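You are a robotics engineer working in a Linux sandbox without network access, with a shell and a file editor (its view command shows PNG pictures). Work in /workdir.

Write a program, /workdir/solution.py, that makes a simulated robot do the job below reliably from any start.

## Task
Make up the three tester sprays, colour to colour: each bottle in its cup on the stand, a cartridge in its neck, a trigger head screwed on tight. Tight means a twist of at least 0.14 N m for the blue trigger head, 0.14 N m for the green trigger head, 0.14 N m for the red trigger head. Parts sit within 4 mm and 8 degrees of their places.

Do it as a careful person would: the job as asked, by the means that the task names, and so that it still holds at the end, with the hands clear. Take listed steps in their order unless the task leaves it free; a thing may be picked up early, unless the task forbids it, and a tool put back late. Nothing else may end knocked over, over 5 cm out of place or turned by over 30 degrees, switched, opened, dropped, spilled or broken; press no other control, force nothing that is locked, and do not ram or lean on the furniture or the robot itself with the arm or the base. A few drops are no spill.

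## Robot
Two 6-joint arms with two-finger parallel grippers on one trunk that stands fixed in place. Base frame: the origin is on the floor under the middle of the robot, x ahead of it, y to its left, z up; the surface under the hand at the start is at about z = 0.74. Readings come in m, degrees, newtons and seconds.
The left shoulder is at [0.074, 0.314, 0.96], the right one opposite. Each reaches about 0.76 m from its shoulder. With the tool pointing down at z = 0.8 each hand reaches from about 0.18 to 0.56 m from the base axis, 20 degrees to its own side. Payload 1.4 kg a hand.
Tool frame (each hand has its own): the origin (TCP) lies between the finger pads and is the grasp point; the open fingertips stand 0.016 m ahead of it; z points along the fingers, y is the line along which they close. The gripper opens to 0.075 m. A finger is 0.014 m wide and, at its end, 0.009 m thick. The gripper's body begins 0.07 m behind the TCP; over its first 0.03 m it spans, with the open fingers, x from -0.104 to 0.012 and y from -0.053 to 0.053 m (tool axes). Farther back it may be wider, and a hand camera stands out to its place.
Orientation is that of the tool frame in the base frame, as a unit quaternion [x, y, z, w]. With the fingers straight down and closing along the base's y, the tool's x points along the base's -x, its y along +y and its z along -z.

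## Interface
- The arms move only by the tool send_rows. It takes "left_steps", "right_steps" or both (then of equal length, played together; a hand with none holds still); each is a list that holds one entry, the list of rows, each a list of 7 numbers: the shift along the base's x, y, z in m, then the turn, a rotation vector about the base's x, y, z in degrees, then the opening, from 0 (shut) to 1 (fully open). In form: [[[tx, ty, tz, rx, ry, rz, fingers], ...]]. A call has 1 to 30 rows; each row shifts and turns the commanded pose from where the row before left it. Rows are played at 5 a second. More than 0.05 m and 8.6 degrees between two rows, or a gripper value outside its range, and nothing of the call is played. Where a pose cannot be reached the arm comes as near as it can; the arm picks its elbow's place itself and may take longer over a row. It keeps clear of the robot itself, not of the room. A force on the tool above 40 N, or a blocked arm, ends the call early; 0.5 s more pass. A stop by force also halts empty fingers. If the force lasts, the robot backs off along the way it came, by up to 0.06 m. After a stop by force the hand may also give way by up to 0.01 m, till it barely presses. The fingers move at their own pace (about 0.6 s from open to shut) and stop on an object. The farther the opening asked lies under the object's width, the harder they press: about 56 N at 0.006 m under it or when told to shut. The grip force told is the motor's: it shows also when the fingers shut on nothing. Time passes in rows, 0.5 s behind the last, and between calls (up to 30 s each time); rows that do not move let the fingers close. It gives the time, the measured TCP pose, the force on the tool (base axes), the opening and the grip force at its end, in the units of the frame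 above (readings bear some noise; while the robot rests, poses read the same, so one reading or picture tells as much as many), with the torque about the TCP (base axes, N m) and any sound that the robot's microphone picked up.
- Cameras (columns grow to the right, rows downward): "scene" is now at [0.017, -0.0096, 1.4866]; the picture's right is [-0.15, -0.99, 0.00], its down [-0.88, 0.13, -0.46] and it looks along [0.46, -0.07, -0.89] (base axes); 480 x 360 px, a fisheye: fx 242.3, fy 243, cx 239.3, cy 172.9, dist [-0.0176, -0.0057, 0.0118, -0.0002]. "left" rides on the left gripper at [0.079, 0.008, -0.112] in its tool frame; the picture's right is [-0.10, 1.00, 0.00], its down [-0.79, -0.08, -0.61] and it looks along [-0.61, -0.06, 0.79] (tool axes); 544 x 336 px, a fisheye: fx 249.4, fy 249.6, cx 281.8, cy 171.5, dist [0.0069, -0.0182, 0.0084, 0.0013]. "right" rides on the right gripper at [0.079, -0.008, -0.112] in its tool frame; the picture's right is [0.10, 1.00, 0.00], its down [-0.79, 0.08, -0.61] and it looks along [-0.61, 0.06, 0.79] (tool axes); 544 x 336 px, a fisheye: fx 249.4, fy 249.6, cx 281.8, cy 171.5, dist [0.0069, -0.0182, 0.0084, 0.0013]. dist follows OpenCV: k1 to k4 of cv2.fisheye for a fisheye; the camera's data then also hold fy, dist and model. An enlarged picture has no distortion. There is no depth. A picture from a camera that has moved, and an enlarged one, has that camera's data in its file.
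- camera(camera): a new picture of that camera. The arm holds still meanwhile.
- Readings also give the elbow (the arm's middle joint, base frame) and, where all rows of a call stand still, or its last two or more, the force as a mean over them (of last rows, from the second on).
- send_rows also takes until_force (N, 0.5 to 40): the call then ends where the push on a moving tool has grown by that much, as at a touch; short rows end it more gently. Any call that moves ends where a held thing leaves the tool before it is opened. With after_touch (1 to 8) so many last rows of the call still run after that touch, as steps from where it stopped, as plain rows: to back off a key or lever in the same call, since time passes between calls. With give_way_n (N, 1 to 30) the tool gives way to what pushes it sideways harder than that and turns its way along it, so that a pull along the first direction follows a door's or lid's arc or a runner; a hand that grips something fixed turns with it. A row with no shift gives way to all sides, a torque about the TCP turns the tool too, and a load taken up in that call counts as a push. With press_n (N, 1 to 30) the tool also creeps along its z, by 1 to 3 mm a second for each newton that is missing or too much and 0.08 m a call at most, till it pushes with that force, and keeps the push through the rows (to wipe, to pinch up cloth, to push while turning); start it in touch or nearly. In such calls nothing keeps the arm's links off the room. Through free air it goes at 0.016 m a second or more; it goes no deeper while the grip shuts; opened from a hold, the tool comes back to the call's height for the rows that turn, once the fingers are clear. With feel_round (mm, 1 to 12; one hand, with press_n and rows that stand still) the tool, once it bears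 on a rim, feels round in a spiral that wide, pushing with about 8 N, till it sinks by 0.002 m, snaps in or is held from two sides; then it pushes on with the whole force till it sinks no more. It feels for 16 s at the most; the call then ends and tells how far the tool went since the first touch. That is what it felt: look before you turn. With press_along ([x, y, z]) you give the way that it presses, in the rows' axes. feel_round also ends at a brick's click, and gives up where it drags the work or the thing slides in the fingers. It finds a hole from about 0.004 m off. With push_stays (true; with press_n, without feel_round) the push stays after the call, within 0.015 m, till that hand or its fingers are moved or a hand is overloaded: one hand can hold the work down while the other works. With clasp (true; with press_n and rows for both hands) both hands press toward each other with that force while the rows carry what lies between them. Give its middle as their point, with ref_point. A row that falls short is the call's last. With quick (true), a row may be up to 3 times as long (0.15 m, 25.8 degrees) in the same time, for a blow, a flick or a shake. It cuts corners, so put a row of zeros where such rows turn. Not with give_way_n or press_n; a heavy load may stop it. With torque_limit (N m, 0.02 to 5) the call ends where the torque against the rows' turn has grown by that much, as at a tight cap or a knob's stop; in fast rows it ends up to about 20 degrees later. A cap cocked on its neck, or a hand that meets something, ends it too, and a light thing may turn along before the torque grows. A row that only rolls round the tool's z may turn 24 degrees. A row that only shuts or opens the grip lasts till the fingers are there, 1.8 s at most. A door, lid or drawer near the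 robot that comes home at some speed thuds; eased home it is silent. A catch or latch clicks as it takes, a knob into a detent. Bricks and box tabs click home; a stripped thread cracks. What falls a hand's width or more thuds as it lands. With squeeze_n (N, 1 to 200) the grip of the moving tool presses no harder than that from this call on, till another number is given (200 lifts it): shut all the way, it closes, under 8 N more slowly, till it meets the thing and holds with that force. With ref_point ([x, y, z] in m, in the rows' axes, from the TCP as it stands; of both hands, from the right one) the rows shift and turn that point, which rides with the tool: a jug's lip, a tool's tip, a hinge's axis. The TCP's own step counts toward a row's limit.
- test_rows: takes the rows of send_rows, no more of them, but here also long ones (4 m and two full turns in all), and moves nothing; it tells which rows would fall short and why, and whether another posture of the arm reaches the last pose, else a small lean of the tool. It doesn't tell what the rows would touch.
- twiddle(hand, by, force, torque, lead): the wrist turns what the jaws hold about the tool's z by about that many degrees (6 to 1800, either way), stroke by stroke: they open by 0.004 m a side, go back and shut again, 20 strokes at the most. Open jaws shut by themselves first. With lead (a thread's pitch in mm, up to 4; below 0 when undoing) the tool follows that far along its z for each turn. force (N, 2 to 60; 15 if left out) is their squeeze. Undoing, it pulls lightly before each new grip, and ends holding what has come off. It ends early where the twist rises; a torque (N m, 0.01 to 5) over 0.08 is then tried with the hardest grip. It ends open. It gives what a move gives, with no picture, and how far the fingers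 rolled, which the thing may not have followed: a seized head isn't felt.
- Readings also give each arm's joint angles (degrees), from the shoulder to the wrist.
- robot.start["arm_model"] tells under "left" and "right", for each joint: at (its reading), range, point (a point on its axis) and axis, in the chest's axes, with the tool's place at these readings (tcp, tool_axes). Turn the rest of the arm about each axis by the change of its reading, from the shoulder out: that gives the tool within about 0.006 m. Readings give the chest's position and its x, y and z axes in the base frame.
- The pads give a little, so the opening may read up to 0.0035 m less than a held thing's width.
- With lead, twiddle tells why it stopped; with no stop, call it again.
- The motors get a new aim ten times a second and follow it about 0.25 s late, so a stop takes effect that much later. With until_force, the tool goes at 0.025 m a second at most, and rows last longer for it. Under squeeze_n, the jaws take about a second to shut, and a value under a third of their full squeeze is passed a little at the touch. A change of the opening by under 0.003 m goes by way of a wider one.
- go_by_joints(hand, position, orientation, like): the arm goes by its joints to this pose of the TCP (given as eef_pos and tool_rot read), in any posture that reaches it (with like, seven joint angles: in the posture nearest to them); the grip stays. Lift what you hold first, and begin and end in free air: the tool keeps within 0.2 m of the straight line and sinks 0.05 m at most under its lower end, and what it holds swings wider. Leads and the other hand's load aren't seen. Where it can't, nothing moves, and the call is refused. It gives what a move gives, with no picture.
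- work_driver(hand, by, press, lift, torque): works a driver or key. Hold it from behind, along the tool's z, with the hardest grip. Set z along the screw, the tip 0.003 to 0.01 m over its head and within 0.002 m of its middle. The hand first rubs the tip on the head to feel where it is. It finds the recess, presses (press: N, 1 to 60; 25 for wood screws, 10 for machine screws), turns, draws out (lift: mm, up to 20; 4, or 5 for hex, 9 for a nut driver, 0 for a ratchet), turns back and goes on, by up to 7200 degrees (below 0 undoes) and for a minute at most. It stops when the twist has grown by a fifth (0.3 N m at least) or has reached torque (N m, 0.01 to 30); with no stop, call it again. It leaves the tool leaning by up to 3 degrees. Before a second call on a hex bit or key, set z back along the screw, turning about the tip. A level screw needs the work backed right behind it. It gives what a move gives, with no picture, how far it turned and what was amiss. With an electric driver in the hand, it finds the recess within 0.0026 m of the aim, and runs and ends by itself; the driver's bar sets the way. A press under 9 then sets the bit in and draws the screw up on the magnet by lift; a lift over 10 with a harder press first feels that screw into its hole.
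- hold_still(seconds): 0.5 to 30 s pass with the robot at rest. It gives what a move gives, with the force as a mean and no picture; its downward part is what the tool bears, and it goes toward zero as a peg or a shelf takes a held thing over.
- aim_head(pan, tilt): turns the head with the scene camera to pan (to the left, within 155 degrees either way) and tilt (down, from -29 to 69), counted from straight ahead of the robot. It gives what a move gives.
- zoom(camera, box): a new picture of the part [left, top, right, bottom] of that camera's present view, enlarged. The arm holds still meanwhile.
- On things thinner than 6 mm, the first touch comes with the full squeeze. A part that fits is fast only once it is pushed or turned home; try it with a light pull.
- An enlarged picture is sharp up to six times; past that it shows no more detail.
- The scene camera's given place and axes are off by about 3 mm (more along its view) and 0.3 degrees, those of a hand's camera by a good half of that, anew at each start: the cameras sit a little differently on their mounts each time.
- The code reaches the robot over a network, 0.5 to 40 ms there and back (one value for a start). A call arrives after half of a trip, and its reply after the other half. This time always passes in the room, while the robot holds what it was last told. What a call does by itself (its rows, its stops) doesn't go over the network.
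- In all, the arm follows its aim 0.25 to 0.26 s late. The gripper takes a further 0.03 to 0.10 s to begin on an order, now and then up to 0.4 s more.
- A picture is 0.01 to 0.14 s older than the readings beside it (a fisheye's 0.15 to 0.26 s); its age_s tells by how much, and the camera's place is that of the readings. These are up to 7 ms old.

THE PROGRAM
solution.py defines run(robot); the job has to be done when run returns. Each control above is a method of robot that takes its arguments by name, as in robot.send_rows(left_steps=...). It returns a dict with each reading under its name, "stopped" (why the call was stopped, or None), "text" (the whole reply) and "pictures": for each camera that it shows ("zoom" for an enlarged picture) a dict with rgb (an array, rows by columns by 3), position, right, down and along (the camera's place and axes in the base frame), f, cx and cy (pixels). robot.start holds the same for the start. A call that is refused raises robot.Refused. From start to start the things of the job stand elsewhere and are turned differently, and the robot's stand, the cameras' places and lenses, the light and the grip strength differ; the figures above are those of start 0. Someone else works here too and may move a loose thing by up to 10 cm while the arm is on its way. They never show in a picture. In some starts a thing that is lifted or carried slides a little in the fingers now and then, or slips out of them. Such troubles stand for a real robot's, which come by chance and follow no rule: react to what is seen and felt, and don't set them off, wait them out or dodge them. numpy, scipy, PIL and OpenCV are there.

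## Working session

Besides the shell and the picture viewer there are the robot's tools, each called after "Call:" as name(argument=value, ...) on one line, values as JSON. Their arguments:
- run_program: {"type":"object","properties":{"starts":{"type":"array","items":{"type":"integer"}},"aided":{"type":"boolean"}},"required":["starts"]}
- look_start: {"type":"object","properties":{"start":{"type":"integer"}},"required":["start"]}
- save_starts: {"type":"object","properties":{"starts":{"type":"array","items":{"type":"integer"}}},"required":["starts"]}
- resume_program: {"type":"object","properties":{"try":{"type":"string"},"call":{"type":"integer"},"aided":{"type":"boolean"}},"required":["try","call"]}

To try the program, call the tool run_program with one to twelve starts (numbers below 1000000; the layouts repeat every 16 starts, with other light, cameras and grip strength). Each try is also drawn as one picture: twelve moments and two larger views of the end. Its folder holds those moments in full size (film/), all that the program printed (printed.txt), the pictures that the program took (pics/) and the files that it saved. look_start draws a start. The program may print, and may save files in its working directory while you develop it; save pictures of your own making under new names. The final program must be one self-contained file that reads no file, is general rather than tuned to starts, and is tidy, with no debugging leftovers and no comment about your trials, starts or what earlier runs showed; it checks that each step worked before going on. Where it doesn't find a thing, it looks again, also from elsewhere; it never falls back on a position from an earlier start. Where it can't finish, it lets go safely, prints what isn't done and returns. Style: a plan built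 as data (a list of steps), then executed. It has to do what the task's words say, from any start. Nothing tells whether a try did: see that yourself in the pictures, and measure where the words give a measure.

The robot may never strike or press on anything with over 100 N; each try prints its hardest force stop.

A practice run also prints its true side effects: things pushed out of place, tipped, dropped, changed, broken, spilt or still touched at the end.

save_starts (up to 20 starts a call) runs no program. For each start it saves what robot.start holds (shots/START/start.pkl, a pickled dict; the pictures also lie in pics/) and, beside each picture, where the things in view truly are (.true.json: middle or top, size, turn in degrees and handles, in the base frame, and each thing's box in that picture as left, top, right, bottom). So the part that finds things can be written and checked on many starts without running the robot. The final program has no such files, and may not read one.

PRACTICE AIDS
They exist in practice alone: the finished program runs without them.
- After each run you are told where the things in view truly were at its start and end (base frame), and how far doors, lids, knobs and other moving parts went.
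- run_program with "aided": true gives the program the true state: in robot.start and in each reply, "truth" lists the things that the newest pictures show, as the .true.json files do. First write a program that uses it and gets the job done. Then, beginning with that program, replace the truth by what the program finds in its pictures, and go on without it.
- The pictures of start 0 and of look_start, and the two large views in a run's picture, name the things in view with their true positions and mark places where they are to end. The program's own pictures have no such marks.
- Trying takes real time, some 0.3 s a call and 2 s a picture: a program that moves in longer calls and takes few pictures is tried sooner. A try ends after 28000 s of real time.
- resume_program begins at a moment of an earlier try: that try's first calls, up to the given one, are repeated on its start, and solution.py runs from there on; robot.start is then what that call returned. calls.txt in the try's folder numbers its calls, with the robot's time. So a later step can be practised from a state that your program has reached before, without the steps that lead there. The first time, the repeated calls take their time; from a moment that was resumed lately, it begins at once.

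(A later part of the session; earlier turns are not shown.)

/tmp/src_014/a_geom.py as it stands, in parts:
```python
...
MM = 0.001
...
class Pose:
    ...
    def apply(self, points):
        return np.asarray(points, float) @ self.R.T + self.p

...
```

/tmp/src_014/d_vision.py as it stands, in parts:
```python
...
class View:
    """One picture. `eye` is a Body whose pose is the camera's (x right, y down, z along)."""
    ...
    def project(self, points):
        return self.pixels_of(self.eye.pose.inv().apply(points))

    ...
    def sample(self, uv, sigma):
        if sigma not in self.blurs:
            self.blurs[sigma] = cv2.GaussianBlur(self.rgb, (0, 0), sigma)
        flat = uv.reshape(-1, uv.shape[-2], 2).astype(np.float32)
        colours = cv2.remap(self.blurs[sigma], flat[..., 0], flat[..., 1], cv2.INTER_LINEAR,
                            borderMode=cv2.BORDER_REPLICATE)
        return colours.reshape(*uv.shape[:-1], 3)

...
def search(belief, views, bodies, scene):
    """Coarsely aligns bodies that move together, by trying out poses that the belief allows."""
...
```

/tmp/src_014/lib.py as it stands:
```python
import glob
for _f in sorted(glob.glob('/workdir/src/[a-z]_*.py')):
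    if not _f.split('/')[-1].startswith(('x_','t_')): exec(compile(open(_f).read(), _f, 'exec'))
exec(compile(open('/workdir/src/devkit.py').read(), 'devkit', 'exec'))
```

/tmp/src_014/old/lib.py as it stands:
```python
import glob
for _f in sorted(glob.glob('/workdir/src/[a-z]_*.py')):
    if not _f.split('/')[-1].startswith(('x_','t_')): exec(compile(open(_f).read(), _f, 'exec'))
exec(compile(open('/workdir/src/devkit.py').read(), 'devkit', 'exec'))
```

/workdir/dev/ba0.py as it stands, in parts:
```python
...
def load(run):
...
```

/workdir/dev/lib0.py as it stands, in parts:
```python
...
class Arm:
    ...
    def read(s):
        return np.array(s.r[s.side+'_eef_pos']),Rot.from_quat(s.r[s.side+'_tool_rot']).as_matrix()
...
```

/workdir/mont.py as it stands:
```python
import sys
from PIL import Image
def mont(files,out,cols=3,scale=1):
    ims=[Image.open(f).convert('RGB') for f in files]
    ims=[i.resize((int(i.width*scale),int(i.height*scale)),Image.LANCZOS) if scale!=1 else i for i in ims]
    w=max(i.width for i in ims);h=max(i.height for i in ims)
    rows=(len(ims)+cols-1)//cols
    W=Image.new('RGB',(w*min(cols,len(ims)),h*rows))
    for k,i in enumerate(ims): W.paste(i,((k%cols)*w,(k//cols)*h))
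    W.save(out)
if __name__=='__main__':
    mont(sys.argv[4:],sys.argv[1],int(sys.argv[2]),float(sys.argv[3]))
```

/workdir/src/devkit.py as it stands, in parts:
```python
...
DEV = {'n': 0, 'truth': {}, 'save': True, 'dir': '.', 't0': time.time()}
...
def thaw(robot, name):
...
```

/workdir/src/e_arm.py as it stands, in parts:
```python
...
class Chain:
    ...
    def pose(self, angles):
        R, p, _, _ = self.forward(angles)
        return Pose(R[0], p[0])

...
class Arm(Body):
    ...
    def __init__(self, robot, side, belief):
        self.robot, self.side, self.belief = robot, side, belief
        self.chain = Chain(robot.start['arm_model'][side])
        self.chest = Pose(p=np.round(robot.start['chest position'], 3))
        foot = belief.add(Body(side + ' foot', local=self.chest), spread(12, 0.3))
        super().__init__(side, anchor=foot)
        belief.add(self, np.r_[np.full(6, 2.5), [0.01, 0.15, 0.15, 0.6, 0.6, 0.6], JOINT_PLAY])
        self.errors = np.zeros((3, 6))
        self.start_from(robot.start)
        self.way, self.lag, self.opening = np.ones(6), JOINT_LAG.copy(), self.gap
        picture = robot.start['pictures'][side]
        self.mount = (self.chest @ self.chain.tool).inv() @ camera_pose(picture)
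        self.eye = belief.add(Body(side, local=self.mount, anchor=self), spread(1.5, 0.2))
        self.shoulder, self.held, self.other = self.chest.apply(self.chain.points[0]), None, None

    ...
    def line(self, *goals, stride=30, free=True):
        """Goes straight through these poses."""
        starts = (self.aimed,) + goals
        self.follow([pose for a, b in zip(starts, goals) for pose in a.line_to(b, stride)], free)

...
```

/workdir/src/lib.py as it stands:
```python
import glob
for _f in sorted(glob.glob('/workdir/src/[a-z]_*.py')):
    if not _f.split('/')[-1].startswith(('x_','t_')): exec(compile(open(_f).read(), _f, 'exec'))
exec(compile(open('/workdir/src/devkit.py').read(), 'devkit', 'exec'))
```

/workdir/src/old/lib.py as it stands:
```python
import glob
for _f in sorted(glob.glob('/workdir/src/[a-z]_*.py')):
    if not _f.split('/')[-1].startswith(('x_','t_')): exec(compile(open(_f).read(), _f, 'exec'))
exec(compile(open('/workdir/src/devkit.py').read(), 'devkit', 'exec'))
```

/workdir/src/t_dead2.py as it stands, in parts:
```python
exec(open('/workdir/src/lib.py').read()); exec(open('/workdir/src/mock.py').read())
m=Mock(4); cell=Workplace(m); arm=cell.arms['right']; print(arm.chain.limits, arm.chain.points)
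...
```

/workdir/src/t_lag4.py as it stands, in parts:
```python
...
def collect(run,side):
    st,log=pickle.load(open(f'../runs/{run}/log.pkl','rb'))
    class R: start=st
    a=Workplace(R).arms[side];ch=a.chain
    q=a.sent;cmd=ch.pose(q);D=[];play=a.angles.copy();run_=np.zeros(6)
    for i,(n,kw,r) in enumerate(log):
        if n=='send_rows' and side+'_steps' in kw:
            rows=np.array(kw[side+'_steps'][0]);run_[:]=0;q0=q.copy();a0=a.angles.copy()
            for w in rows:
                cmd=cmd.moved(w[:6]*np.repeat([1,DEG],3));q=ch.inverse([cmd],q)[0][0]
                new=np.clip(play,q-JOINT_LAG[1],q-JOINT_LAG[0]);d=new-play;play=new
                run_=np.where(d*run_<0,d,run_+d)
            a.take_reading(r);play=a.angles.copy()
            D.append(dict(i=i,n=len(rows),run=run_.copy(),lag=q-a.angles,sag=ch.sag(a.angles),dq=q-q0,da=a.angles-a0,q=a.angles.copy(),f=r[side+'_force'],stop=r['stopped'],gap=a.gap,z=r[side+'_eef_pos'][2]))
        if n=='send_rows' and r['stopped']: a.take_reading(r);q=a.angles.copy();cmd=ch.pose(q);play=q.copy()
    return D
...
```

Call:
run_program(starts=[1,2,5,6,8,10,12,15], aided=true)

```text
start 1: the program ran to its end; ended at 666 s after 381 calls; force stops 0; side effects: none; picture: runs/015_start1/film.png
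truly, at the start (base frame, m): tester stand middle [0.451, -0.002, 0.76], turned -81.0 degrees; blue tester bottle middle [0.449, 0.354, 0.816], turned -96.0 degrees; blue cartridge middle [0.53, 0.257, 0.774], turned -96.0 degrees; green tester bottle middle [0.539, 0.345, 0.816], turned -96.0 degrees; green cartridge middle [0.351, 0.275, 0.774], turned -96.0 degrees; red tester bottle middle [0.36, 0.363, 0.816], turned -96.0 degrees; red cartridge middle [0.441, 0.266, 0.774], turned -96.0 degrees; blue trigger head middle [0.526, -0.287, 0.836], turned 2.0 degrees; green trigger head middle [0.436, -0.29, 0.836], turned 2.0 degrees; red trigger head middle [0.346, -0.293, 0.836], turned 2.0 degrees; sprayer board middle [0.436, -0.279, 0.796], turned -88.0 degrees; blue dishcloth middle [0.381, -0.602, 0.753]; shelf divider middle [0.36, 0.547, 0.775], turned 0.0 degrees; yellow tray middle [0.58, -0.602, 0.752], turned -90.0 degrees; shelf divider middle [0.41, 0.547, 0.775], turned 0.0 degrees; bath cleaner card middle [0.294, 0.724, 0.778], turned -90.0 degrees
truly, at the end (base frame, m): tester stand middle [0.451, -0.002, 0.76], turned -81.0 degrees; blue tester bottle middle [0.437, 0.115, 0.817], turned -86.0 degrees; blue cartridge middle [0.437, 0.116, 0.869], turned -131.0 degrees; green tester bottle middle [0.456, -0.001, 0.817], turned -86.0 degrees; green cartridge middle [0.457, -0.002, 0.869], turned -140.0 degrees; red tester bottle middle [0.475, -0.118, 0.817], turned -84.0 degrees; red cartridge middle [0.475, -0.117, 0.869], turned 178.0 degrees; blue trigger head middle [0.444, 0.124, 0.855], turned 143.0 degrees; green trigger head middle [0.462, 0.008, 0.855], turned 149.0 degrees; red trigger head middle [0.484, -0.11, 0.855], turned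 130.0 degrees; sprayer board middle [0.437, -0.279, 0.796], turned -88.0 degrees; bottle board middle [0.448, 0.317, 0.756], turned -96.0 degrees; shelf divider middle [0.36, 0.547, 0.775], turned 0.0 degrees; shelf divider middle [0.41, 0.547, 0.775], turned 0.0 degrees; shelf divider middle [0.46, 0.547, 0.775], turned 0.0 degrees; divider holder middle [0.46, 0.547, 0.75], turned -90.0 degrees
real time 1270 {'send_rows': 825, 'camera': 170, 'zoom': 94} cpu 157

start 2: the program ran to its end; ended at 643 s after 371 calls; force stops 0; side effects: none; picture: runs/015_start2/film.png
truly, at the start (base frame, m): tester stand middle [0.452, 0.046, 0.76], turned -93.0 degrees; blue tester bottle middle [0.464, 0.353, 0.816], turned -91.0 degrees; blue cartridge middle [0.553, 0.264, 0.774], turned -91.0 degrees; green tester bottle middle [0.554, 0.352, 0.816], turned -91.0 degrees; green cartridge middle [0.373, 0.267, 0.774], turned -91.0 degrees; red tester bottle middle [0.374, 0.355, 0.816], turned -91.0 degrees; red cartridge middle [0.463, 0.265, 0.774], turned -91.0 degrees; blue trigger head middle [0.537, -0.262, 0.836], turned -10.0 degrees; green trigger head middle [0.448, -0.247, 0.836], turned -10.0 degrees; red trigger head middle [0.359, -0.232, 0.836], turned -10.0 degrees; sprayer board middle [0.45, -0.236, 0.796], turned -100.0 degrees; blue dishcloth middle [0.381, -0.602, 0.753]; shelf divider middle [0.36, 0.547, 0.775], turned 0.0 degrees; yellow tray middle [0.58, -0.602, 0.752], turned -90.0 degrees; shelf divider middle [0.41, 0.547, 0.775], turned 0.0 degrees; bath cleaner card middle [0.294, 0.724, 0.778], turned -90.0 degrees
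truly, at the end (base frame, m): tester stand middle [0.452, 0.046, 0.76], turned -93.0 degrees; blue tester bottle middle [0.464, 0.164, 0.817], turned -98.0 degrees; blue cartridge middle [0.463, 0.164, 0.869], turned -124.0 degrees; green tester bottle middle [0.457, 0.046, 0.817], turned -98.0 degrees; green cartridge middle [0.458, 0.046, 0.869], turned -117.0 degrees; red tester bottle middle [0.451, -0.072, 0.817], turned -98.0 degrees; red cartridge middle [0.45, -0.071, 0.869], turned -132.0 degrees; blue trigger head middle [0.472, 0.172, 0.855], turned 133.0 degrees; green trigger head middle [0.466, 0.053, 0.855], turned 125.0 degrees; red trigger head middle [0.459, -0.065, 0.855], turned 129.0 degrees; sprayer board middle [0.45, -0.236, 0.796], turned -100.0 degrees; bottle board middle [0.464, 0.316, 0.756], turned -91.0 degrees; shelf divider middle [0.36, 0.547, 0.775], turned 0.0 degrees; shelf divider middle [0.41, 0.547, 0.775], turned 0.0 degrees; shelf divider middle [0.46, 0.547, 0.775], turned 0.0 degrees; divider holder middle [0.46, 0.547, 0.75], turned -90.0 degrees
real time 1243 {'send_rows': 800, 'camera': 170, 'zoom': 94} cpu 150

start 5: the program ran to its end; ended at 113 s after 82 calls; force stops 0; side effects: tester bottle red is still touched; picture: runs/015_start5/film.png
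truly, at the start (base frame, m): tester stand middle [0.455, 0.04, 0.76], turned -86.0 degrees; blue tester bottle middle [0.46, 0.353, 0.816], turned -90.0 degrees; blue cartridge middle [0.55, 0.265, 0.774], turned -90.0 degrees; green tester bottle middle [0.55, 0.353, 0.816], turned -90.0 degrees; green cartridge middle [0.37, 0.265, 0.774], turned -90.0 degrees; red tester bottle middle [0.37, 0.353, 0.816], turned -90.0 degrees; red cartridge middle [0.46, 0.265, 0.774], turned -90.0 degrees; blue trigger head middle [0.53, -0.242, 0.836], turned 10.0 degrees; green trigger head middle [0.441, -0.258, 0.836], turned 10.0 degrees; red trigger head middle [0.353, -0.274, 0.836], turned 10.0 degrees; sprayer board middle [0.439, -0.247, 0.796], turned -80.0 degrees; blue dishcloth middle [0.381, -0.602, 0.753]; yellow tray middle [0.58, -0.602, 0.752], turned -90.0 degrees; bottle board middle [0.46, 0.315, 0.756], turned -90.0 degrees; shelf divider middle [0.36, 0.547, 0.775], turned 0.0 degrees; shelf divider middle [0.41, 0.547, 0.775], turned 0.0 degrees
truly, at the end (base frame, m): tester stand middle [0.455, 0.04, 0.76], turned -86.0 degrees; blue tester bottle middle [0.46, 0.353, 0.816], turned -90.0 degrees; blue cartridge middle [0.55, 0.265, 0.774], turned -90.0 degrees; green tester bottle middle [0.55, 0.353, 0.816], turned -90.0 degrees; green cartridge middle [0.37, 0.265, 0.774], turned -90.0 degrees; red tester bottle middle [0.47, -0.075, 0.866], turned -79.0 degrees; red cartridge middle [0.46, 0.265, 0.774], turned -90.0 degrees; blue trigger head middle [0.53, -0.242, 0.836], turned 10.0 degrees; green trigger head middle [0.441, -0.258, 0.836], turned 10.0 degrees; red trigger head middle [0.353, -0.274, 0.836], turned 10.0 degrees; sprayer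 board middle [0.439, -0.247, 0.796], turned -80.0 degrees; tester leaflet middle [0.732, -0.015, 0.873], turned -86.0 degrees; blue dishcloth middle [0.381, -0.602, 0.753]; bottle board middle [0.46, 0.315, 0.756], turned -90.0 degrees
TROUBLE the red bottle does not go into the red cup
real time 269 {'send_rows': 125, 'camera': 47, 'zoom': 33} cpu 46

start 6: the program ran to its end; ended at 738 s after 422 calls; force stops 0; side effects: none; picture: runs/015_start6/film.png
truly, at the start (base frame, m): tester stand middle [0.461, 0.021, 0.76], turned -98.0 degrees; blue tester bottle middle [0.443, 0.352, 0.816], turned -100.0 degrees; blue cartridge middle [0.517, 0.251, 0.774], turned -100.0 degrees; green tester bottle middle [0.532, 0.337, 0.816], turned -100.0 degrees; green cartridge middle [0.34, 0.28, 0.774], turned -100.0 degrees; red tester bottle middle [0.354, 0.367, 0.816], turned -100.0 degrees; red cartridge middle [0.428, 0.265, 0.774], turned -100.0 degrees; blue trigger head middle [0.542, -0.285, 0.836], turned -8.0 degrees; green trigger head middle [0.452, -0.273, 0.836], turned -8.0 degrees; red trigger head middle [0.363, -0.262, 0.836], turned -8.0 degrees; sprayer board middle [0.454, -0.262, 0.796], turned -98.0 degrees; blue dishcloth middle [0.381, -0.602, 0.753]; shelf divider middle [0.36, 0.547, 0.775], turned 0.0 degrees; yellow tray middle [0.58, -0.602, 0.752], turned -90.0 degrees; shelf divider middle [0.41, 0.547, 0.775], turned 0.0 degrees; bath cleaner card middle [0.294, 0.724, 0.778], turned -90.0 degrees
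truly, at the end (base frame, m): tester stand middle [0.461, 0.021, 0.76], turned -98.0 degrees; blue tester bottle middle [0.483, 0.137, 0.817], turned -102.0 degrees; blue cartridge middle [0.483, 0.138, 0.869], turned -114.0 degrees; green tester bottle middle [0.466, 0.02, 0.817], turned -103.0 degrees; green cartridge middle [0.466, 0.02, 0.869], turned -135.0 degrees; red tester bottle middle [0.45, -0.097, 0.817], turned -102.0 degrees; red cartridge middle [0.45, -0.096, 0.869], turned -162.0 degrees; blue trigger head middle [0.487, 0.147, 0.855], turned 154.0 degrees; green trigger head middle [0.476, 0.026, 0.855], turned 122.0 degrees; red trigger head middle [0.457, -0.088, 0.855], turned 139.0 degrees; sprayer board middle [0.456, -0.263, 0.796], turned -98.0 degrees; bottle board middle [0.436, 0.315, 0.756], turned -100.0 degrees; shelf divider middle [0.36, 0.547, 0.775], turned 0.0 degrees; shelf divider middle [0.41, 0.547, 0.775], turned 0.0 degrees; shelf divider middle [0.46, 0.547, 0.775], turned 0.0 degrees; divider holder middle [0.46, 0.547, 0.75], turned -90.0 degrees
real time 1301 {'send_rows': 828, 'camera': 179, 'zoom': 102} cpu 168

start 8: the program ran to its end; ended at 624 s after 362 calls; force stops 0; side effects: none; picture: runs/015_start8/film.png
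truly, at the start (base frame, m): tester stand middle [0.449, 0.03, 0.76], turned -78.0 degrees; blue tester bottle middle [0.455, 0.353, 0.816], turned -92.0 degrees; blue cartridge middle [0.542, 0.263, 0.774], turned -92.0 degrees; green tester bottle middle [0.545, 0.351, 0.816], turned -92.0 degrees; green cartridge middle [0.362, 0.268, 0.774], turned -92.0 degrees; red tester bottle middle [0.365, 0.356, 0.816], turned -92.0 degrees; red cartridge middle [0.452, 0.265, 0.774], turned -92.0 degrees; blue trigger head middle [0.535, -0.27, 0.836], turned -2.0 degrees; green trigger head middle [0.445, -0.267, 0.836], turned -2.0 degrees; red trigger head middle [0.355, -0.265, 0.836], turned -2.0 degrees; sprayer board middle [0.446, -0.256, 0.796], turned -92.0 degrees; blue dishcloth middle [0.381, -0.602, 0.753]; shelf divider middle [0.36, 0.547, 0.775], turned 0.0 degrees; yellow tray middle [0.58, -0.602, 0.752], turned -90.0 degrees; shelf divider middle [0.41, 0.547, 0.775], turned 0.0 degrees; shelf divider middle [0.46, 0.547, 0.775], turned 0.0 degrees
truly, at the end (base frame, m): tester stand middle [0.449, 0.03, 0.76], turned -78.0 degrees; blue tester bottle middle [0.428, 0.147, 0.817], turned -82.0 degrees; blue cartridge middle [0.428, 0.147, 0.869], turned -122.0 degrees; green tester bottle middle [0.453, 0.031, 0.817], turned -83.0 degrees; green cartridge middle [0.453, 0.031, 0.869], turned -113.0 degrees; red tester bottle middle [0.479, -0.084, 0.817], turned -82.0 degrees; red cartridge middle [0.479, -0.084, 0.869], turned -134.0 degrees; blue trigger head middle [0.435, 0.155, 0.855], turned 140.0 degrees; green trigger head middle [0.46, 0.04, 0.855], turned 143.0 degrees; red trigger head middle [0.484, -0.074, 0.855], turned 151.0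 degrees; sprayer board middle [0.446, -0.256, 0.796], turned -92.0 degrees; bottle board middle [0.454, 0.315, 0.756], turned -91.0 degrees; shelf divider middle [0.36, 0.547, 0.775], turned 0.0 degrees; shelf divider middle [0.41, 0.547, 0.775], turned 0.0 degrees; shelf divider middle [0.46, 0.547, 0.775], turned 0.0 degrees; divider holder middle [0.46, 0.547, 0.75], turned -90.0 degrees
real time 1124 {'send_rows': 707, 'camera': 164, 'zoom': 93} cpu 138

start 10: the program ran to its end; ended at 18 s after 14 calls; force stops 0; side effects: none; picture: runs/015_start10/film.png
truly, at the start (base frame, m): tester stand middle [0.463, 0.027, 0.76], turned -98.0 degrees; blue tester bottle middle [0.46, 0.353, 0.816], turned -90.0 degrees; blue cartridge middle [0.55, 0.265, 0.774], turned -90.0 degrees; green tester bottle middle [0.55, 0.353, 0.816], turned -90.0 degrees; green cartridge middle [0.37, 0.265, 0.774], turned -90.0 degrees; red tester bottle middle [0.37, 0.353, 0.816], turned -90.0 degrees; red cartridge middle [0.46, 0.265, 0.774], turned -90.0 degrees; blue trigger head middle [0.533, -0.27, 0.836], turned 22.0 degrees; green trigger head middle [0.449, -0.303, 0.836], turned 22.0 degrees; red trigger head middle [0.365, -0.338, 0.836], turned 22.0 degrees; blue dishcloth middle [0.381, -0.602, 0.753]; sprayer board middle [0.445, -0.293, 0.796], turned -68.0 degrees; yellow tray middle [0.58, -0.602, 0.752], turned -90.0 degrees; shelf divider middle [0.36, 0.547, 0.775], turned 0.0 degrees; shelf divider middle [0.41, 0.547, 0.775], turned 0.0 degrees; bath cleaner card middle [0.294, 0.724, 0.778], turned -90.0 degrees
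truly, at the end (base frame, m): tester stand middle [0.463, 0.027, 0.76], turned -98.0 degrees; blue tester bottle middle [0.46, 0.353, 0.816], turned -90.0 degrees; blue cartridge middle [0.55, 0.265, 0.774], turned -90.0 degrees; green tester bottle middle [0.55, 0.353, 0.816], turned -90.0 degrees; green cartridge middle [0.37, 0.265, 0.774], turned -90.0 degrees; red tester bottle middle [0.37, 0.353, 0.816], turned -90.0 degrees; red cartridge middle [0.46, 0.265, 0.774], turned -90.0 degrees; blue trigger head middle [0.533, -0.27, 0.836], turned 22.0 degrees; green trigger head middle [0.449, -0.303, 0.836], turned 22.0 degrees; red trigger head middle [0.365, -0.338, 0.836], turned 22.0 degrees; shelf divider middle [0.36, 0.547, 0.775], turned 0.0 degrees; shelf divider middle [0.41, 0.547, 0.775], turned 0.0 degrees; blue dishcloth middle [0.381, -0.602, 0.753]; shelf divider middle [0.46, 0.547, 0.775], turned 0.0 degrees; sprayer board middle [0.445, -0.293, 0.796], turned -68.0 degrees; bath cleaner card middle [0.294, 0.724, 0.778], turned -90.0 degrees
TROUBLE the board is not to be seen
real time 56 {'send_rows': 4, 'camera': 9, 'zoom': 19} cpu 9

start 12: the program ran to its end; ended at 180 s after 125 calls; force stops 0; side effects: tester bottle green is still touched; picture: runs/015_start12/film.png
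truly, at the start (base frame, m): tester stand middle [0.464, 0.002, 0.76], turned -81.0 degrees; blue tester bottle middle [0.46, 0.353, 0.816], turned -90.0 degrees; blue cartridge middle [0.55, 0.265, 0.774], turned -90.0 degrees; green tester bottle middle [0.55, 0.353, 0.816], turned -90.0 degrees; green cartridge middle [0.37, 0.265, 0.774], turned -90.0 degrees; red tester bottle middle [0.37, 0.353, 0.816], turned -90.0 degrees; red cartridge middle [0.46, 0.265, 0.774], turned -90.0 degrees; blue trigger head middle [0.533, -0.324, 0.836], turned -16.0 degrees; green trigger head middle [0.446, -0.3, 0.836], turned -16.0 degrees; red trigger head middle [0.359, -0.275, 0.836], turned -16.0 degrees; sprayer board middle [0.449, -0.289, 0.796], turned -106.0 degrees; blue dishcloth middle [0.381, -0.602, 0.753]; shelf divider middle [0.36, 0.547, 0.775], turned 0.0 degrees; yellow tray middle [0.58, -0.602, 0.752], turned -90.0 degrees; shelf divider middle [0.41, 0.547, 0.775], turned 0.0 degrees; bath cleaner card middle [0.294, 0.724, 0.778], turned -90.0 degrees
truly, at the end (base frame, m): tester stand middle [0.464, 0.002, 0.76], turned -81.0 degrees; blue tester bottle middle [0.46, 0.354, 0.816], turned -90.0 degrees; blue cartridge middle [0.55, 0.265, 0.774], turned -90.0 degrees; green tester bottle middle [0.464, 0.012, 0.861], turned -75.0 degrees; green cartridge middle [0.37, 0.266, 0.774], turned -90.0 degrees; red tester bottle middle [0.487, -0.114, 0.817], turned -82.0 degrees; red cartridge middle [0.46, 0.266, 0.774], turned -90.0 degrees; blue trigger head middle [0.533, -0.324, 0.836], turned -16.0 degrees; green trigger head middle [0.446, -0.3, 0.836], turned -16.0 degrees; red trigger head middle [0.359, -0.275, 0.836], turned -16.0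 degrees; tester leaflet middle [0.741, 0.016, 0.873], turned -88.0 degrees; sprayer board middle [0.449, -0.289, 0.796], turned -106.0 degrees; bottle board middle [0.46, 0.316, 0.756], turned -90.0 degrees; blue dishcloth middle [0.381, -0.602, 0.753]
TROUBLE the green bottle does not go into the green cup
real time 401 {'send_rows': 199, 'camera': 68, 'zoom': 47} cpu 64

start 15: the program ran to its end; ended at 634 s after 360 calls; force stops 0; side effects: none; picture: runs/015_start15/film.png
truly, at the start (base frame, m): tester stand middle [0.442, 0.008, 0.76], turned -76.0 degrees; blue tester bottle middle [0.442, 0.354, 0.816], turned -92.0 degrees; blue cartridge middle [0.528, 0.262, 0.774], turned -92.0 degrees; green tester bottle middle [0.532, 0.35, 0.816], turned -92.0 degrees; green cartridge middle [0.349, 0.27, 0.774], turned -92.0 degrees; red tester bottle middle [0.352, 0.358, 0.816], turned -92.0 degrees; red cartridge middle [0.438, 0.266, 0.774], turned -92.0 degrees; blue trigger head middle [0.531, -0.293, 0.836], turned -11.0 degrees; green trigger head middle [0.443, -0.276, 0.836], turned -11.0 degrees; red trigger head middle [0.354, -0.259, 0.836], turned -11.0 degrees; sprayer board middle [0.445, -0.265, 0.796], turned -101.0 degrees; blue dishcloth middle [0.381, -0.602, 0.753]; shelf divider middle [0.36, 0.547, 0.775], turned 0.0 degrees; yellow tray middle [0.58, -0.602, 0.752], turned -90.0 degrees; shelf divider middle [0.41, 0.547, 0.775], turned 0.0 degrees; bath cleaner card middle [0.294, 0.724, 0.778], turned -90.0 degrees
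truly, at the end (base frame, m): tester stand middle [0.442, 0.008, 0.76], turned -76.0 degrees; blue tester bottle middle [0.419, 0.125, 0.817], turned -80.0 degrees; blue cartridge middle [0.418, 0.126, 0.869], turned -164.0 degrees; green tester bottle middle [0.447, 0.01, 0.817], turned -81.0 degrees; green cartridge middle [0.447, 0.009, 0.869], turned -127.0 degrees; red tester bottle middle [0.475, -0.105, 0.817], turned -81.0 degrees; red cartridge middle [0.476, -0.105, 0.869], turned -123.0 degrees; blue trigger head middle [0.424, 0.135, 0.855], turned 153.0 degrees; green trigger head middle [0.453, 0.019, 0.855], turned 148.0 degrees; red trigger head middle [0.483, -0.097, 0.855], turned 137.0 degrees; sprayer board middle [0.447, -0.266, 0.796], turned -101.0 degrees; bottle board middle [0.441, 0.316, 0.756], turned -92.0 degrees; shelf divider middle [0.36, 0.547, 0.775], turned 0.0 degrees; shelf divider middle [0.41, 0.547, 0.775], turned 0.0 degrees; shelf divider middle [0.46, 0.547, 0.775], turned 0.0 degrees; divider holder middle [0.46, 0.547, 0.75], turned -90.0 degrees
real time 1162 {'send_rows': 730, 'camera': 167, 'zoom': 89} cpu 147
```

```bash
cd /workdir/runs; grep -v creep 015_start5/notes.txt | cut -c1-150 | sed -n '/STEP 0/,$p' | head -40; cat 015_start10/notes.txt | cut -c1-150; grep -c "MOVED" 015*/notes.txt; grep -h "MOVED\|SLID" 015*/notes.txt | cut -c1-130 | head -30
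```

```text
    STEP 0 transfer red bottle clock 22.2 29.3 call 15
    grip red bottle [ 18.13  30.   -20.   -15.85]
    look 8 left [rbot:65] 71s
    confirm False [('board', 78), ('red bottle', 65)]
    look 9 left [] 73s
    confirm True [('board', 86), ('red bottle', 85)]
    SLID
    part moved by [0.88 5.05 0.09 3.56 0.59 7.85] [-7.2  1.2 -0.4] dyaw -9 lean 0.8/0
    look 10 left [] 82s
    confirm False [('red bottle', 74)]
    look 11 left [] 83s
    confirm True [('red bottle', 76)]
    part moved by [-1.54  0.62 -0.05 -0.09 -0.37  0.3 ] [-6.7  1.2 -0.7] dyaw -9 lean 0.7/0
    at grip [0.2  0.46 1.09 0.05 0.2  0.55]
    gap 25.1 [0.5  0.65 0.78 0.09 0.09 0.56] 54.4 [-6.7  0.2 -0.7] dyaw -9 lean 0.7/0
    route 5 0
    look 12 left+rightZ [bcup:60 gcup:69 rbot:59] 104s
    confirm False [('stand', 79), ('red bottle', 59)]
    look 13 left+rightZ [bcup:61 rbot:59] 107s
    confirm True [('stand', 80), ('red bottle', 59)]
    slid [ 3.66 -1.54 -2.06  0.4   1.13 -0.62] gap 25.1 [-3.9 -3.7 -1.2] dyaw -10 lean 1.3/0
    look 14 left+rightZ [bcup:65 rbot:47] 122s
    confirm False [('stand', 84), ('red bottle', 47)]
    look 15 left+rightZ [bcup:68 rbot:61] 123s
    confirm True [('stand', 84), ('red bottle', 61)]
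    SLID
    slid [-3.84  0.63  0.15 -0.48 -2.59 -0.4 ] gap 25.0 [-5.  -0.3  1.2] dyaw -9 lean 2.2/1
    miss [1.98 5.79 0.48] lean 2.2 sd [0.46 0.39 0.47]
    look 16 left+rightZ [bcup:62 rbot:59] 137s
    confirm False [('stand', 80), ('red bottle', 59)]
    look 17 left+rightZ [bcup:62 rbot:61] 138s
    confirm True [('stand', 80), ('red bottle', 61)]
    slid [-0.32  0.11  0.42 -0.29 -0.17 -0.41] gap 25.0 [-4.4 -0.3  1.4] dyaw -8 lean 0.3/1
    miss [-0.59  1.33 -0.35] lean 0.3 sd [0.39 0.29 0.37]
    sink 18.7 [ 0.41  0.52 10.35 -0.47 -0.73  0.08] [5.7, -5.7, 2.3] [-5.3  0.5  1.1] dyaw -8 lean 1.0/0
    look 18 left+rightZ [bcup:68 rbot:63] 152s
    confirm False [('stand', 85), ('red bottle', 63)]
    look 19 left+rightZ [bcup:67 rbot:65] 154s
    confirm True [('stand', 85), ('red bottle', 65)]
    slid [ 0.13  0.08  0.08 -0.2  -0.05 -0.27] gap 25.1 [-3.2  0.6  1.7] dyaw -8 lean 0.3/1
    look 1 sceneZ+scene [bcup:45] 20s
    look 2 sceneZ+scene [sta:8 bcup:30 gcup:21 rcup:13] 24s
    look 3 sceneZ+scene [sta:18 bcup:48 gcup:54] 31s
    stand [461.79  31.61 740.  ] -98.58228831202152 [-1.2  4.6  0.4] dyaw -1 lean 0.0/0
    look 4 sceneZ+scene [boa:6 bbot:1 gbot:7 rbot:31 bcar:21 gcar:23] 39s
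    look 5 sceneZ+scene [boa:13 bbot:5 gbot:26 rbot:31 bcar:43 gcar:23] 44s
    look 6 sceneZ+scene [boa:9 bbot:1 gbot:22 rbot:22 bcar:30 gcar:33] 47s
    TROUBLE the board is not to be seen
015_start1/notes.txt:1
015_start10/notes.txt:0
015_start12/notes.txt:2
015_start15/notes.txt:0
015_start2/notes.txt:0
015_start5/notes.txt:0
015_start6/notes.txt:1
015_start8/notes.txt:0
    SLID
    SLID
    MOVED bottle board [0.445, 0.316, 0.756] -96.0 -> [0.448, 0.317, 0.756] -96.0
    SLID
    SLID
    SLID
    MOVED red tester bottle [0.37, 0.353, 0.816] -90.0 -> [0.372, 0.356, 0.816] -90.0
    SLID
    SLID
    MOVED green tester bottle [0.55, 0.353, 0.816] -90.0 -> [0.552, 0.355, 0.816] -91.0
    SLID
    SLID
    SLID
    SLID
    SLID
    SLID
    SLID
    SLID
    SLID
    SLID
    SLID
    SLID
    MOVED green trigger head [0.452, -0.273, 0.836] -8.0 -> [0.456, -0.273, 0.837] -9.0
    SLID
    SLID
    SLID
```

```bash
cd /workdir; ls runs/015_start5/*.jpg | wc -l; python3 mont.py /tmp/a.png 2 0.7 runs/015_start5/look01[0-1].jpg runs/015_start10/look00[23].jpg $(ls runs/015_start12/look*.jpg | tail -2)
```

```text
31
```

View /tmp/a.png

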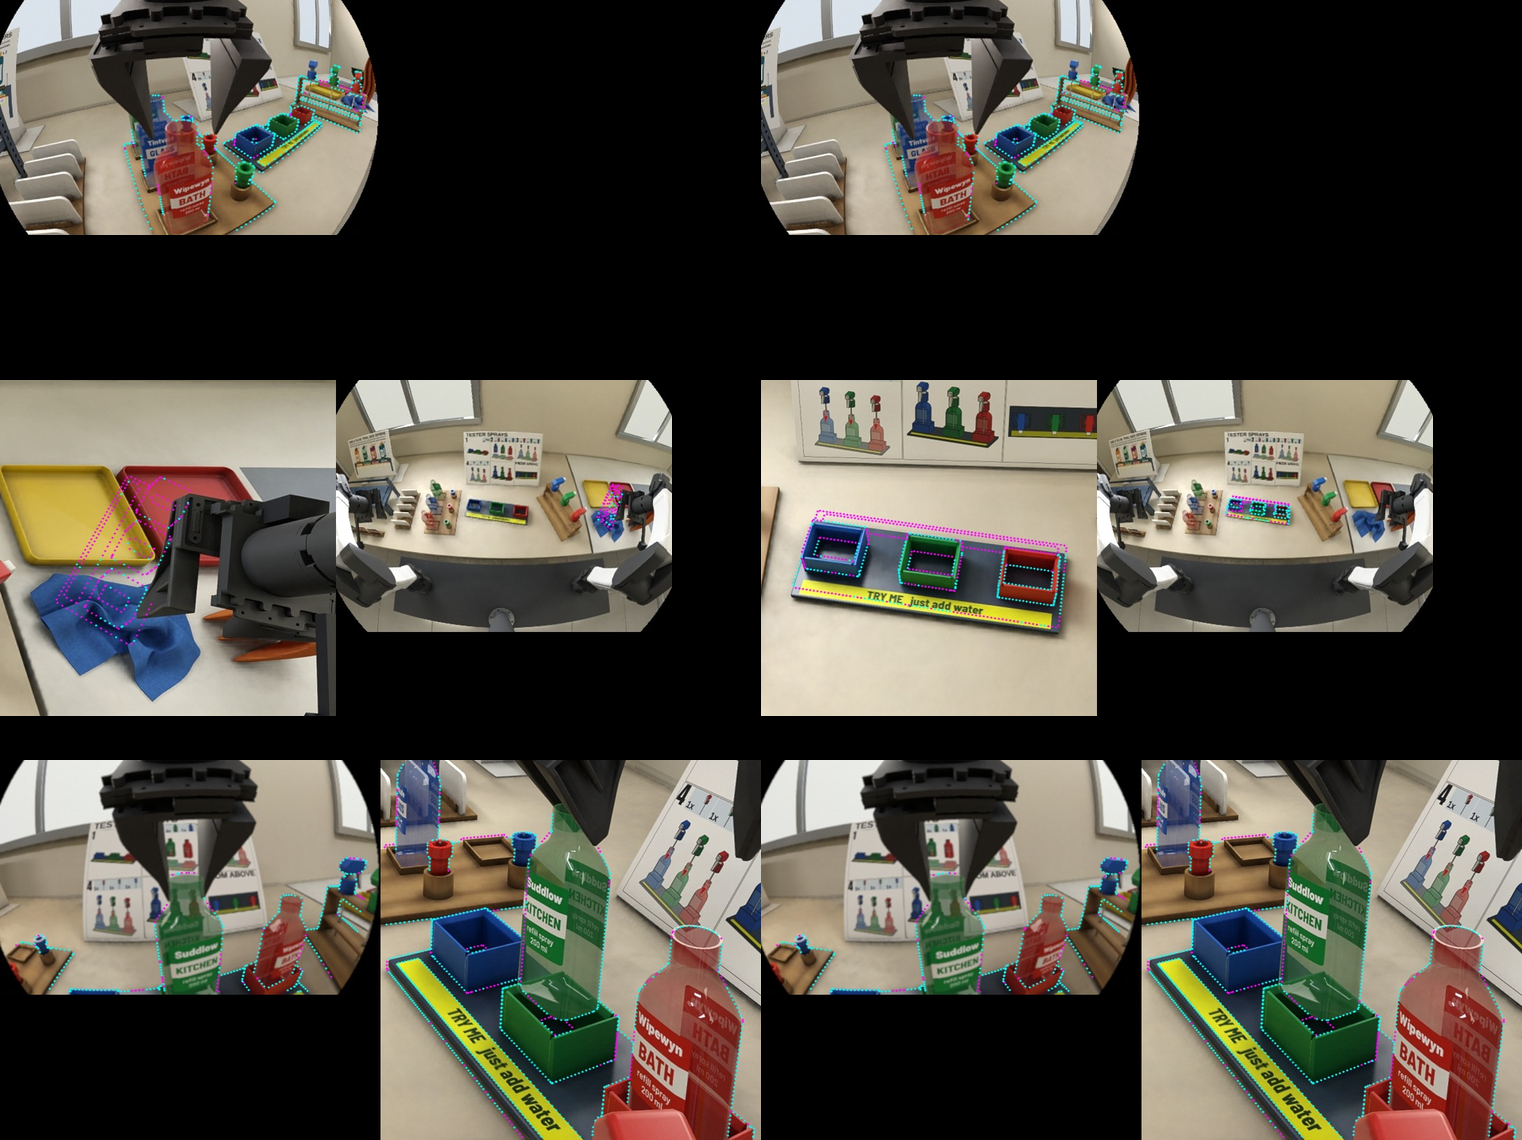

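```bash
cd /workdir; grep -h "slid \[" runs/015*/notes.txt | python3 -c "
import sys,re,numpy as np
v=np.array([[float(x) for x in re.search(r'\[(.*?)\]',l).group(1).split()] for l in sys.stdin]); print(len(v), np.abs(v).max(0), np.percentile(np.abs(v),95,axis=0))"; grep -v creep runs/015_start12/notes.txt | cut -c1-150 | sed -n '/STEP 1/,$p' | head -16;  python3 - <<'E'
import cv2,numpy as np
def crop(f,x0,x1,y0,y1,s): return cv2.resize(cv2.imread(f)[y0:y1,x0:x1],None,fx=s,fy=s,interpolation=cv2.INTER_CUBIC)
a=[crop('runs/015_start5/look%03d.jpg'%n,190,360,150,336,2.8) for n in (8,9,11)]
b=[cv2.resize(cv2.imread('runs/015_start10/look%03d.jpg'%n)[:480,:480],a[0].shape[1::-1]) for n in (4,5,6)]
cv2.imwrite('/tmp/a.png',np.vstack([np.hstack(a),np.hstack(b)]))
E
```

```text
162 [3.85 2.39 7.55 1.01 3.34 0.96] [2.335  1.3485 1.867  0.7395 1.208  0.57  ]
    STEP 1 transfer green bottle clock 68.5 32.0 call 44
    grip green bottle [ 17.85  35.   -20.   -10.85]
    look 21 left [bbot:57 gbot:63] 172s
    confirm False [('board', 75), ('green bottle', 63)]
    look 22 left [sta:61] 173s
    confirm True [('board', 87), ('green bottle', 81)]
    SLID
    part moved by [ 5.18 -4.1   3.19  6.95  0.47  8.31] [-2.5  5.6 -1. ] dyaw -10 lean 0.4/0
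    look 23 left [sta:32 boa:40 rac:41 bcup:51 gcup:28 rcup:33 bbot:54 gbot:48 rbot:6 rcar:29] 178s
    confirm False [('green bottle', 48)]
    look 24 left [gbot:61] 178s
    confirm True [('green bottle', 61)]
    SLID
    part moved by [-5.31  4.73  1.   -0.97  1.    0.25] [-1.   3.3 -1.3] dyaw -11 lean 1.5/0
    at grip [ 2.34 -0.   -4.73 -0.85  0.8   2.25]
    MOVED green tester bottle [0.55, 0.353, 0.816] -90.0 -> [0.552, 0.355, 0.816] -91.0
```

View /tmp/a.png

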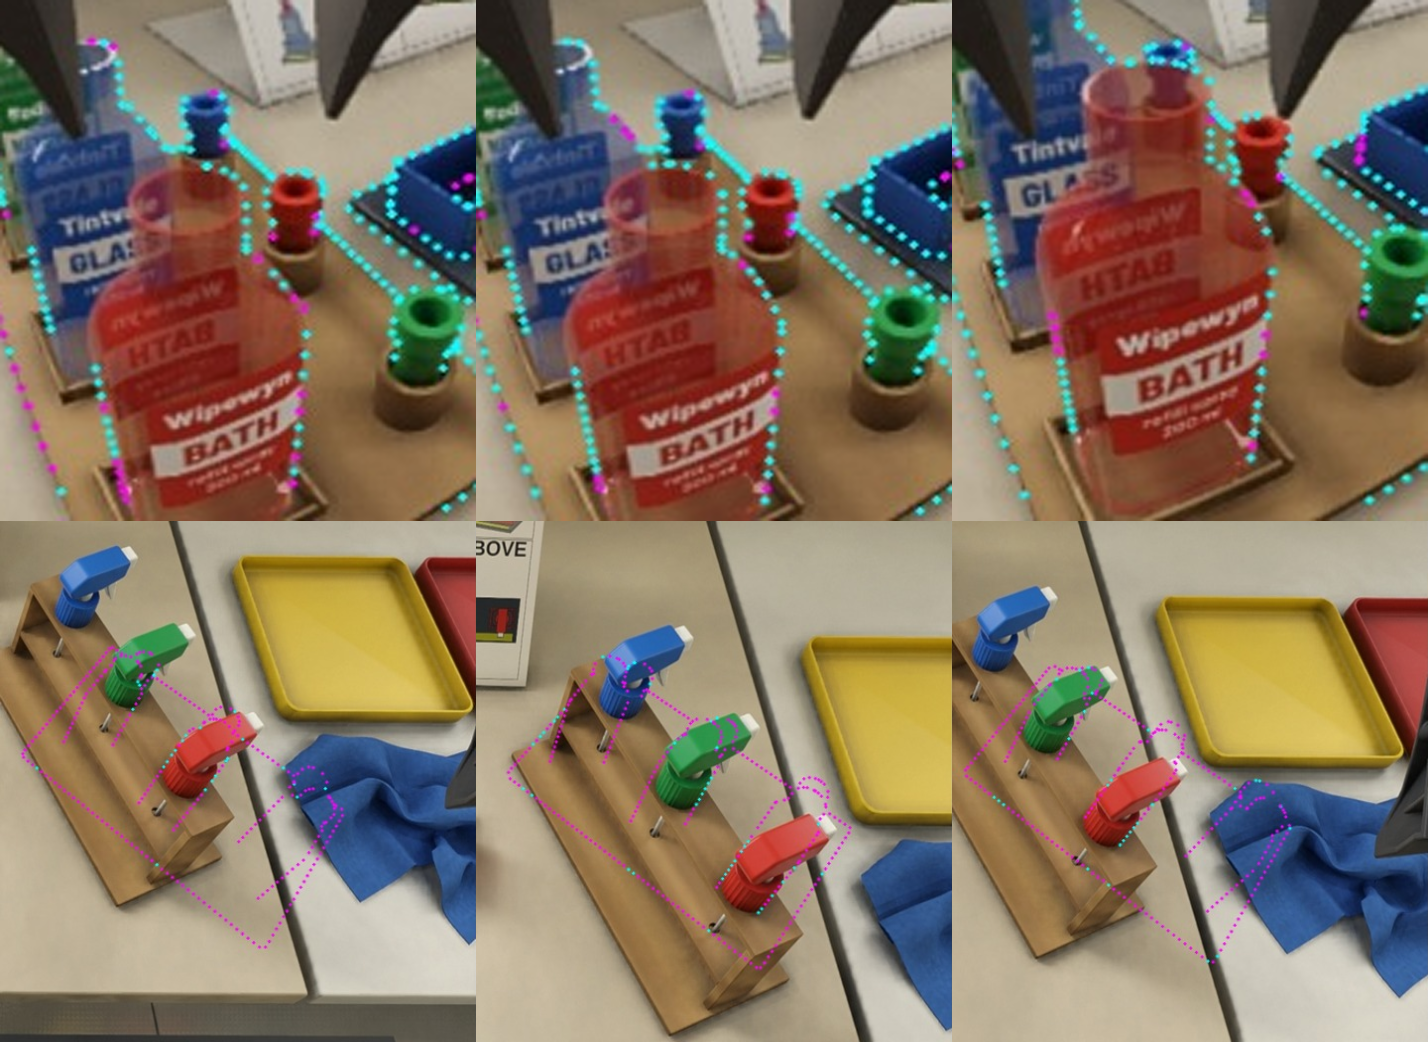

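```bash
cd /workdir; python3 - <<'E'
import re,glob,numpy as np
for f in sorted(glob.glob('runs/015*/notes.txt')):
    step=''
    for l in open(f):
        if 'STEP' in l: step=' '.join(l.split()[2:5])
        if 'slid [' in l:
            v=np.array([float(x) for x in re.search(r'\[(.*?)\]',l).group(1).split()])
            if np.abs(v).max()>2.8: print(f[5:16],step,l.strip()[:130])
E
grep -h "turned" runs/015*/notes.txt | grep True | cut -c1-100; grep -h "^ *gap" runs/015*/notes.txt | awk '{print $2}' | sort -n | uniq -c | tr '\n' ' '; grep -h "!" runs/015*/notes.txt | cut -c1-100| sed 's/row [0-9]*//' | sort | uniq -c
```

```text
015_start12 transfer green bottle slid [-3.85  0.8   2.53 -0.84 -2.32 -0.57] gap 25.4 [-2.9  4.1  0.5] dyaw -9 lean 3.1/1
015_start12 transfer green bottle slid [ 3.62 -1.44 -7.55  0.42  3.34 -0.46] gap 25.4 [0.8 2.2 5.5] dyaw -7 lean 2.8/5
015_start12 transfer green bottle slid [ 2.96 -0.12 -1.88  0.05  1.75 -0.04] gap 25.4 [-4.   2.1  3.9] dyaw -7 lean 1.5/2
015_start15 transfer red cartridge slid [-1.53 -0.31  3.55  0.21 -0.18 -0.09] gap 23.2 [ 7.8  0.1 -9.1] dyaw -0 lean 0.6/1
015_start15 transfer red cartridge slid [ 3.15  0.33 -3.82 -0.28  2.73  0.08] gap 23.2 [ 7.2 -1.2 -0.6] dyaw 0 lean 1.0/1
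015_start5/ transfer red bottle slid [ 3.66 -1.54 -2.06  0.4   1.13 -0.62] gap 25.1 [-3.9 -3.7 -1.2] dyaw -10 lean 1.3/0
015_start5/ transfer red bottle slid [-3.84  0.63  0.15 -0.48 -2.59 -0.4 ] gap 25.0 [-5.  -0.3  1.2] dyaw -9 lean 2.2/1
    turned 167 of 180, all 545 True [0. 0. 0.] [0.8, -0.5, 2.0] 0.09
    turned 15 of 105, all 548 True [0. 0. 0.] [-0.5, -0.8, 1.0] 0.12
    turned 102 of 115, all 551 True [0. 0. 0.] [-0.1, -0.7, 1.3] 0.09
    turned 156 of 180, all 545 True [0. 0. 0.] [-0.1, 0.4, -0.5] 0.19
    turned 5 of 100, all 547 True [0. 0. 0.] [0.0, -1.4, -0.3] 0.18
    turned 66 of 175, all 541 True [0. 0. 0.] [-0.9, 0.2, 1.2] -0.13
    turned 11 of 160, all 549 True [0. 0. 0.] [-2.4, 1.6, 1.5] 0.12
    turned 42 of 95, all 551 True [0. 0. 0.] [1.2, 0.3, 1.0] 0.15
    turned 81 of 175, all 551 True [0. 0. 0.] [0.0, -0.4, 0.3] 0.11
    turned 14 of 70, all 546 True [0. 0. 0.] [-0.7, -1.0, -0.7] 0.2
    turned 41 of 85, all 550 True [0. 0. 0.] [1.2, 0.6, 1.9] 0.11
    turned 77 of 165, all 551 True [0. 0. 0.] [0.9, -1.1, 0.7] 0.14
    turned 171 of 180, all 550 True [0. 0. 0.] [0.8, -0.3, -0.3] 0.24
    turned 179 of 185, all 547 True [0. 0. 0.] [-3.0, 1.6, -0.2] 0.12
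    turned 65 of 160, all 539 True [0. 0. 0.] [-0.7, -0.2, 0.6] 0.06
      2 22.3       4 22.4       6 22.5      12 22.6      17 22.7       5 22.8      10 22.9       7 23.0       3 23.1       2 23.2       3 23.3       5 23.5       2 23.6       2 23.7       1 24.8       2 24.9       5 25.1       2 25.2       2 25.3       1 25.4       1 25.5       1 25.6       2 25.7       1 25.9       1 33.6       1 33.7       1 33.8       2 33.9       3 34.0       2 34.1       2 34.2       1 34.4       1 34.5       1 34.6       4     ! stopped in  (left hand): the torque grew by the amount asked; the commanded pose is now 
      1     ! stopped in  (left hand): the torque grew by the amount asked; the commanded pose is now t
      6     ! stopped in  (right hand): the torque grew by the amount asked; the commanded pose is now
      4     ! stopped in  (right hand): the torque grew by the amount asked; the commanded pose is now 
```

```bash
cd /workdir/src; cat > t_label.py <<'E'
exec(open('/workdir/src/lib.py').read())
DEV['save']=False
out=[]
for run,step in (('015_start2',3),('015_start8',3)):
    st,log=pickle.load(open(f'../runs/{run}/log.pkl','rb'))
    call=[int(l.split()[-1]) for l in open(f'../runs/{run}/notes.txt') if 'STEP %d '%(step+3) in l][0]
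    cell=thaw(None,f'../runs/{run}/cell%02d.pkl'%(step+3))
    pics=[(i,n,kw,r) for i,(n,kw,r) in enumerate(log[:call]) if n=='camera' and kw['camera']=='left']
    v=View(pics[-1][3]['pictures']['left'],cell.arms['left'].eye)
    b=cell.parts['bottle','blue']
    X,Z=np.meshgrid(np.arange(-35,35,0.2),np.arange(140,0,-0.2))
    uv=v.project(b.pose.apply(np.stack([X,X*0-19.2,Z],-1)*MM)); im=np.clip(v.sample(uv,0.3),0,255).astype(np.uint8); out.append(im)
    z=[(i,n,kw,r) for i,(n,kw,r) in enumerate(log[:call]) if n=='zoom' and kw['camera']=='right'][-1]
    v=View(z[3]['pictures']['zoom'],cell.arms['right'].eye,v.white)
    uv=v.project(b.pose.apply(np.stack([X,X*0-19.2,Z],-1)*MM)); out.append(np.clip(v.sample(uv,0.3),0,255).astype(np.uint8))
for im in out:
    for z in range(0,140,10): cv2.line(im,(0,(140-z)*5),(12,(140-z)*5),(255,255,0)); cv2.putText(im,str(z),(14,(140-z)*5+4),0,0.35,(0,0,0))
    for x in range(-30,35,10): cv2.line(im,((x+35)*5,0),((x+35)*5,15),(255,255,0))
cv2.imwrite('/tmp/a.png',np.hstack(out)[...,::-1])
E
python3 t_label.py
```

```text
(no output)
```

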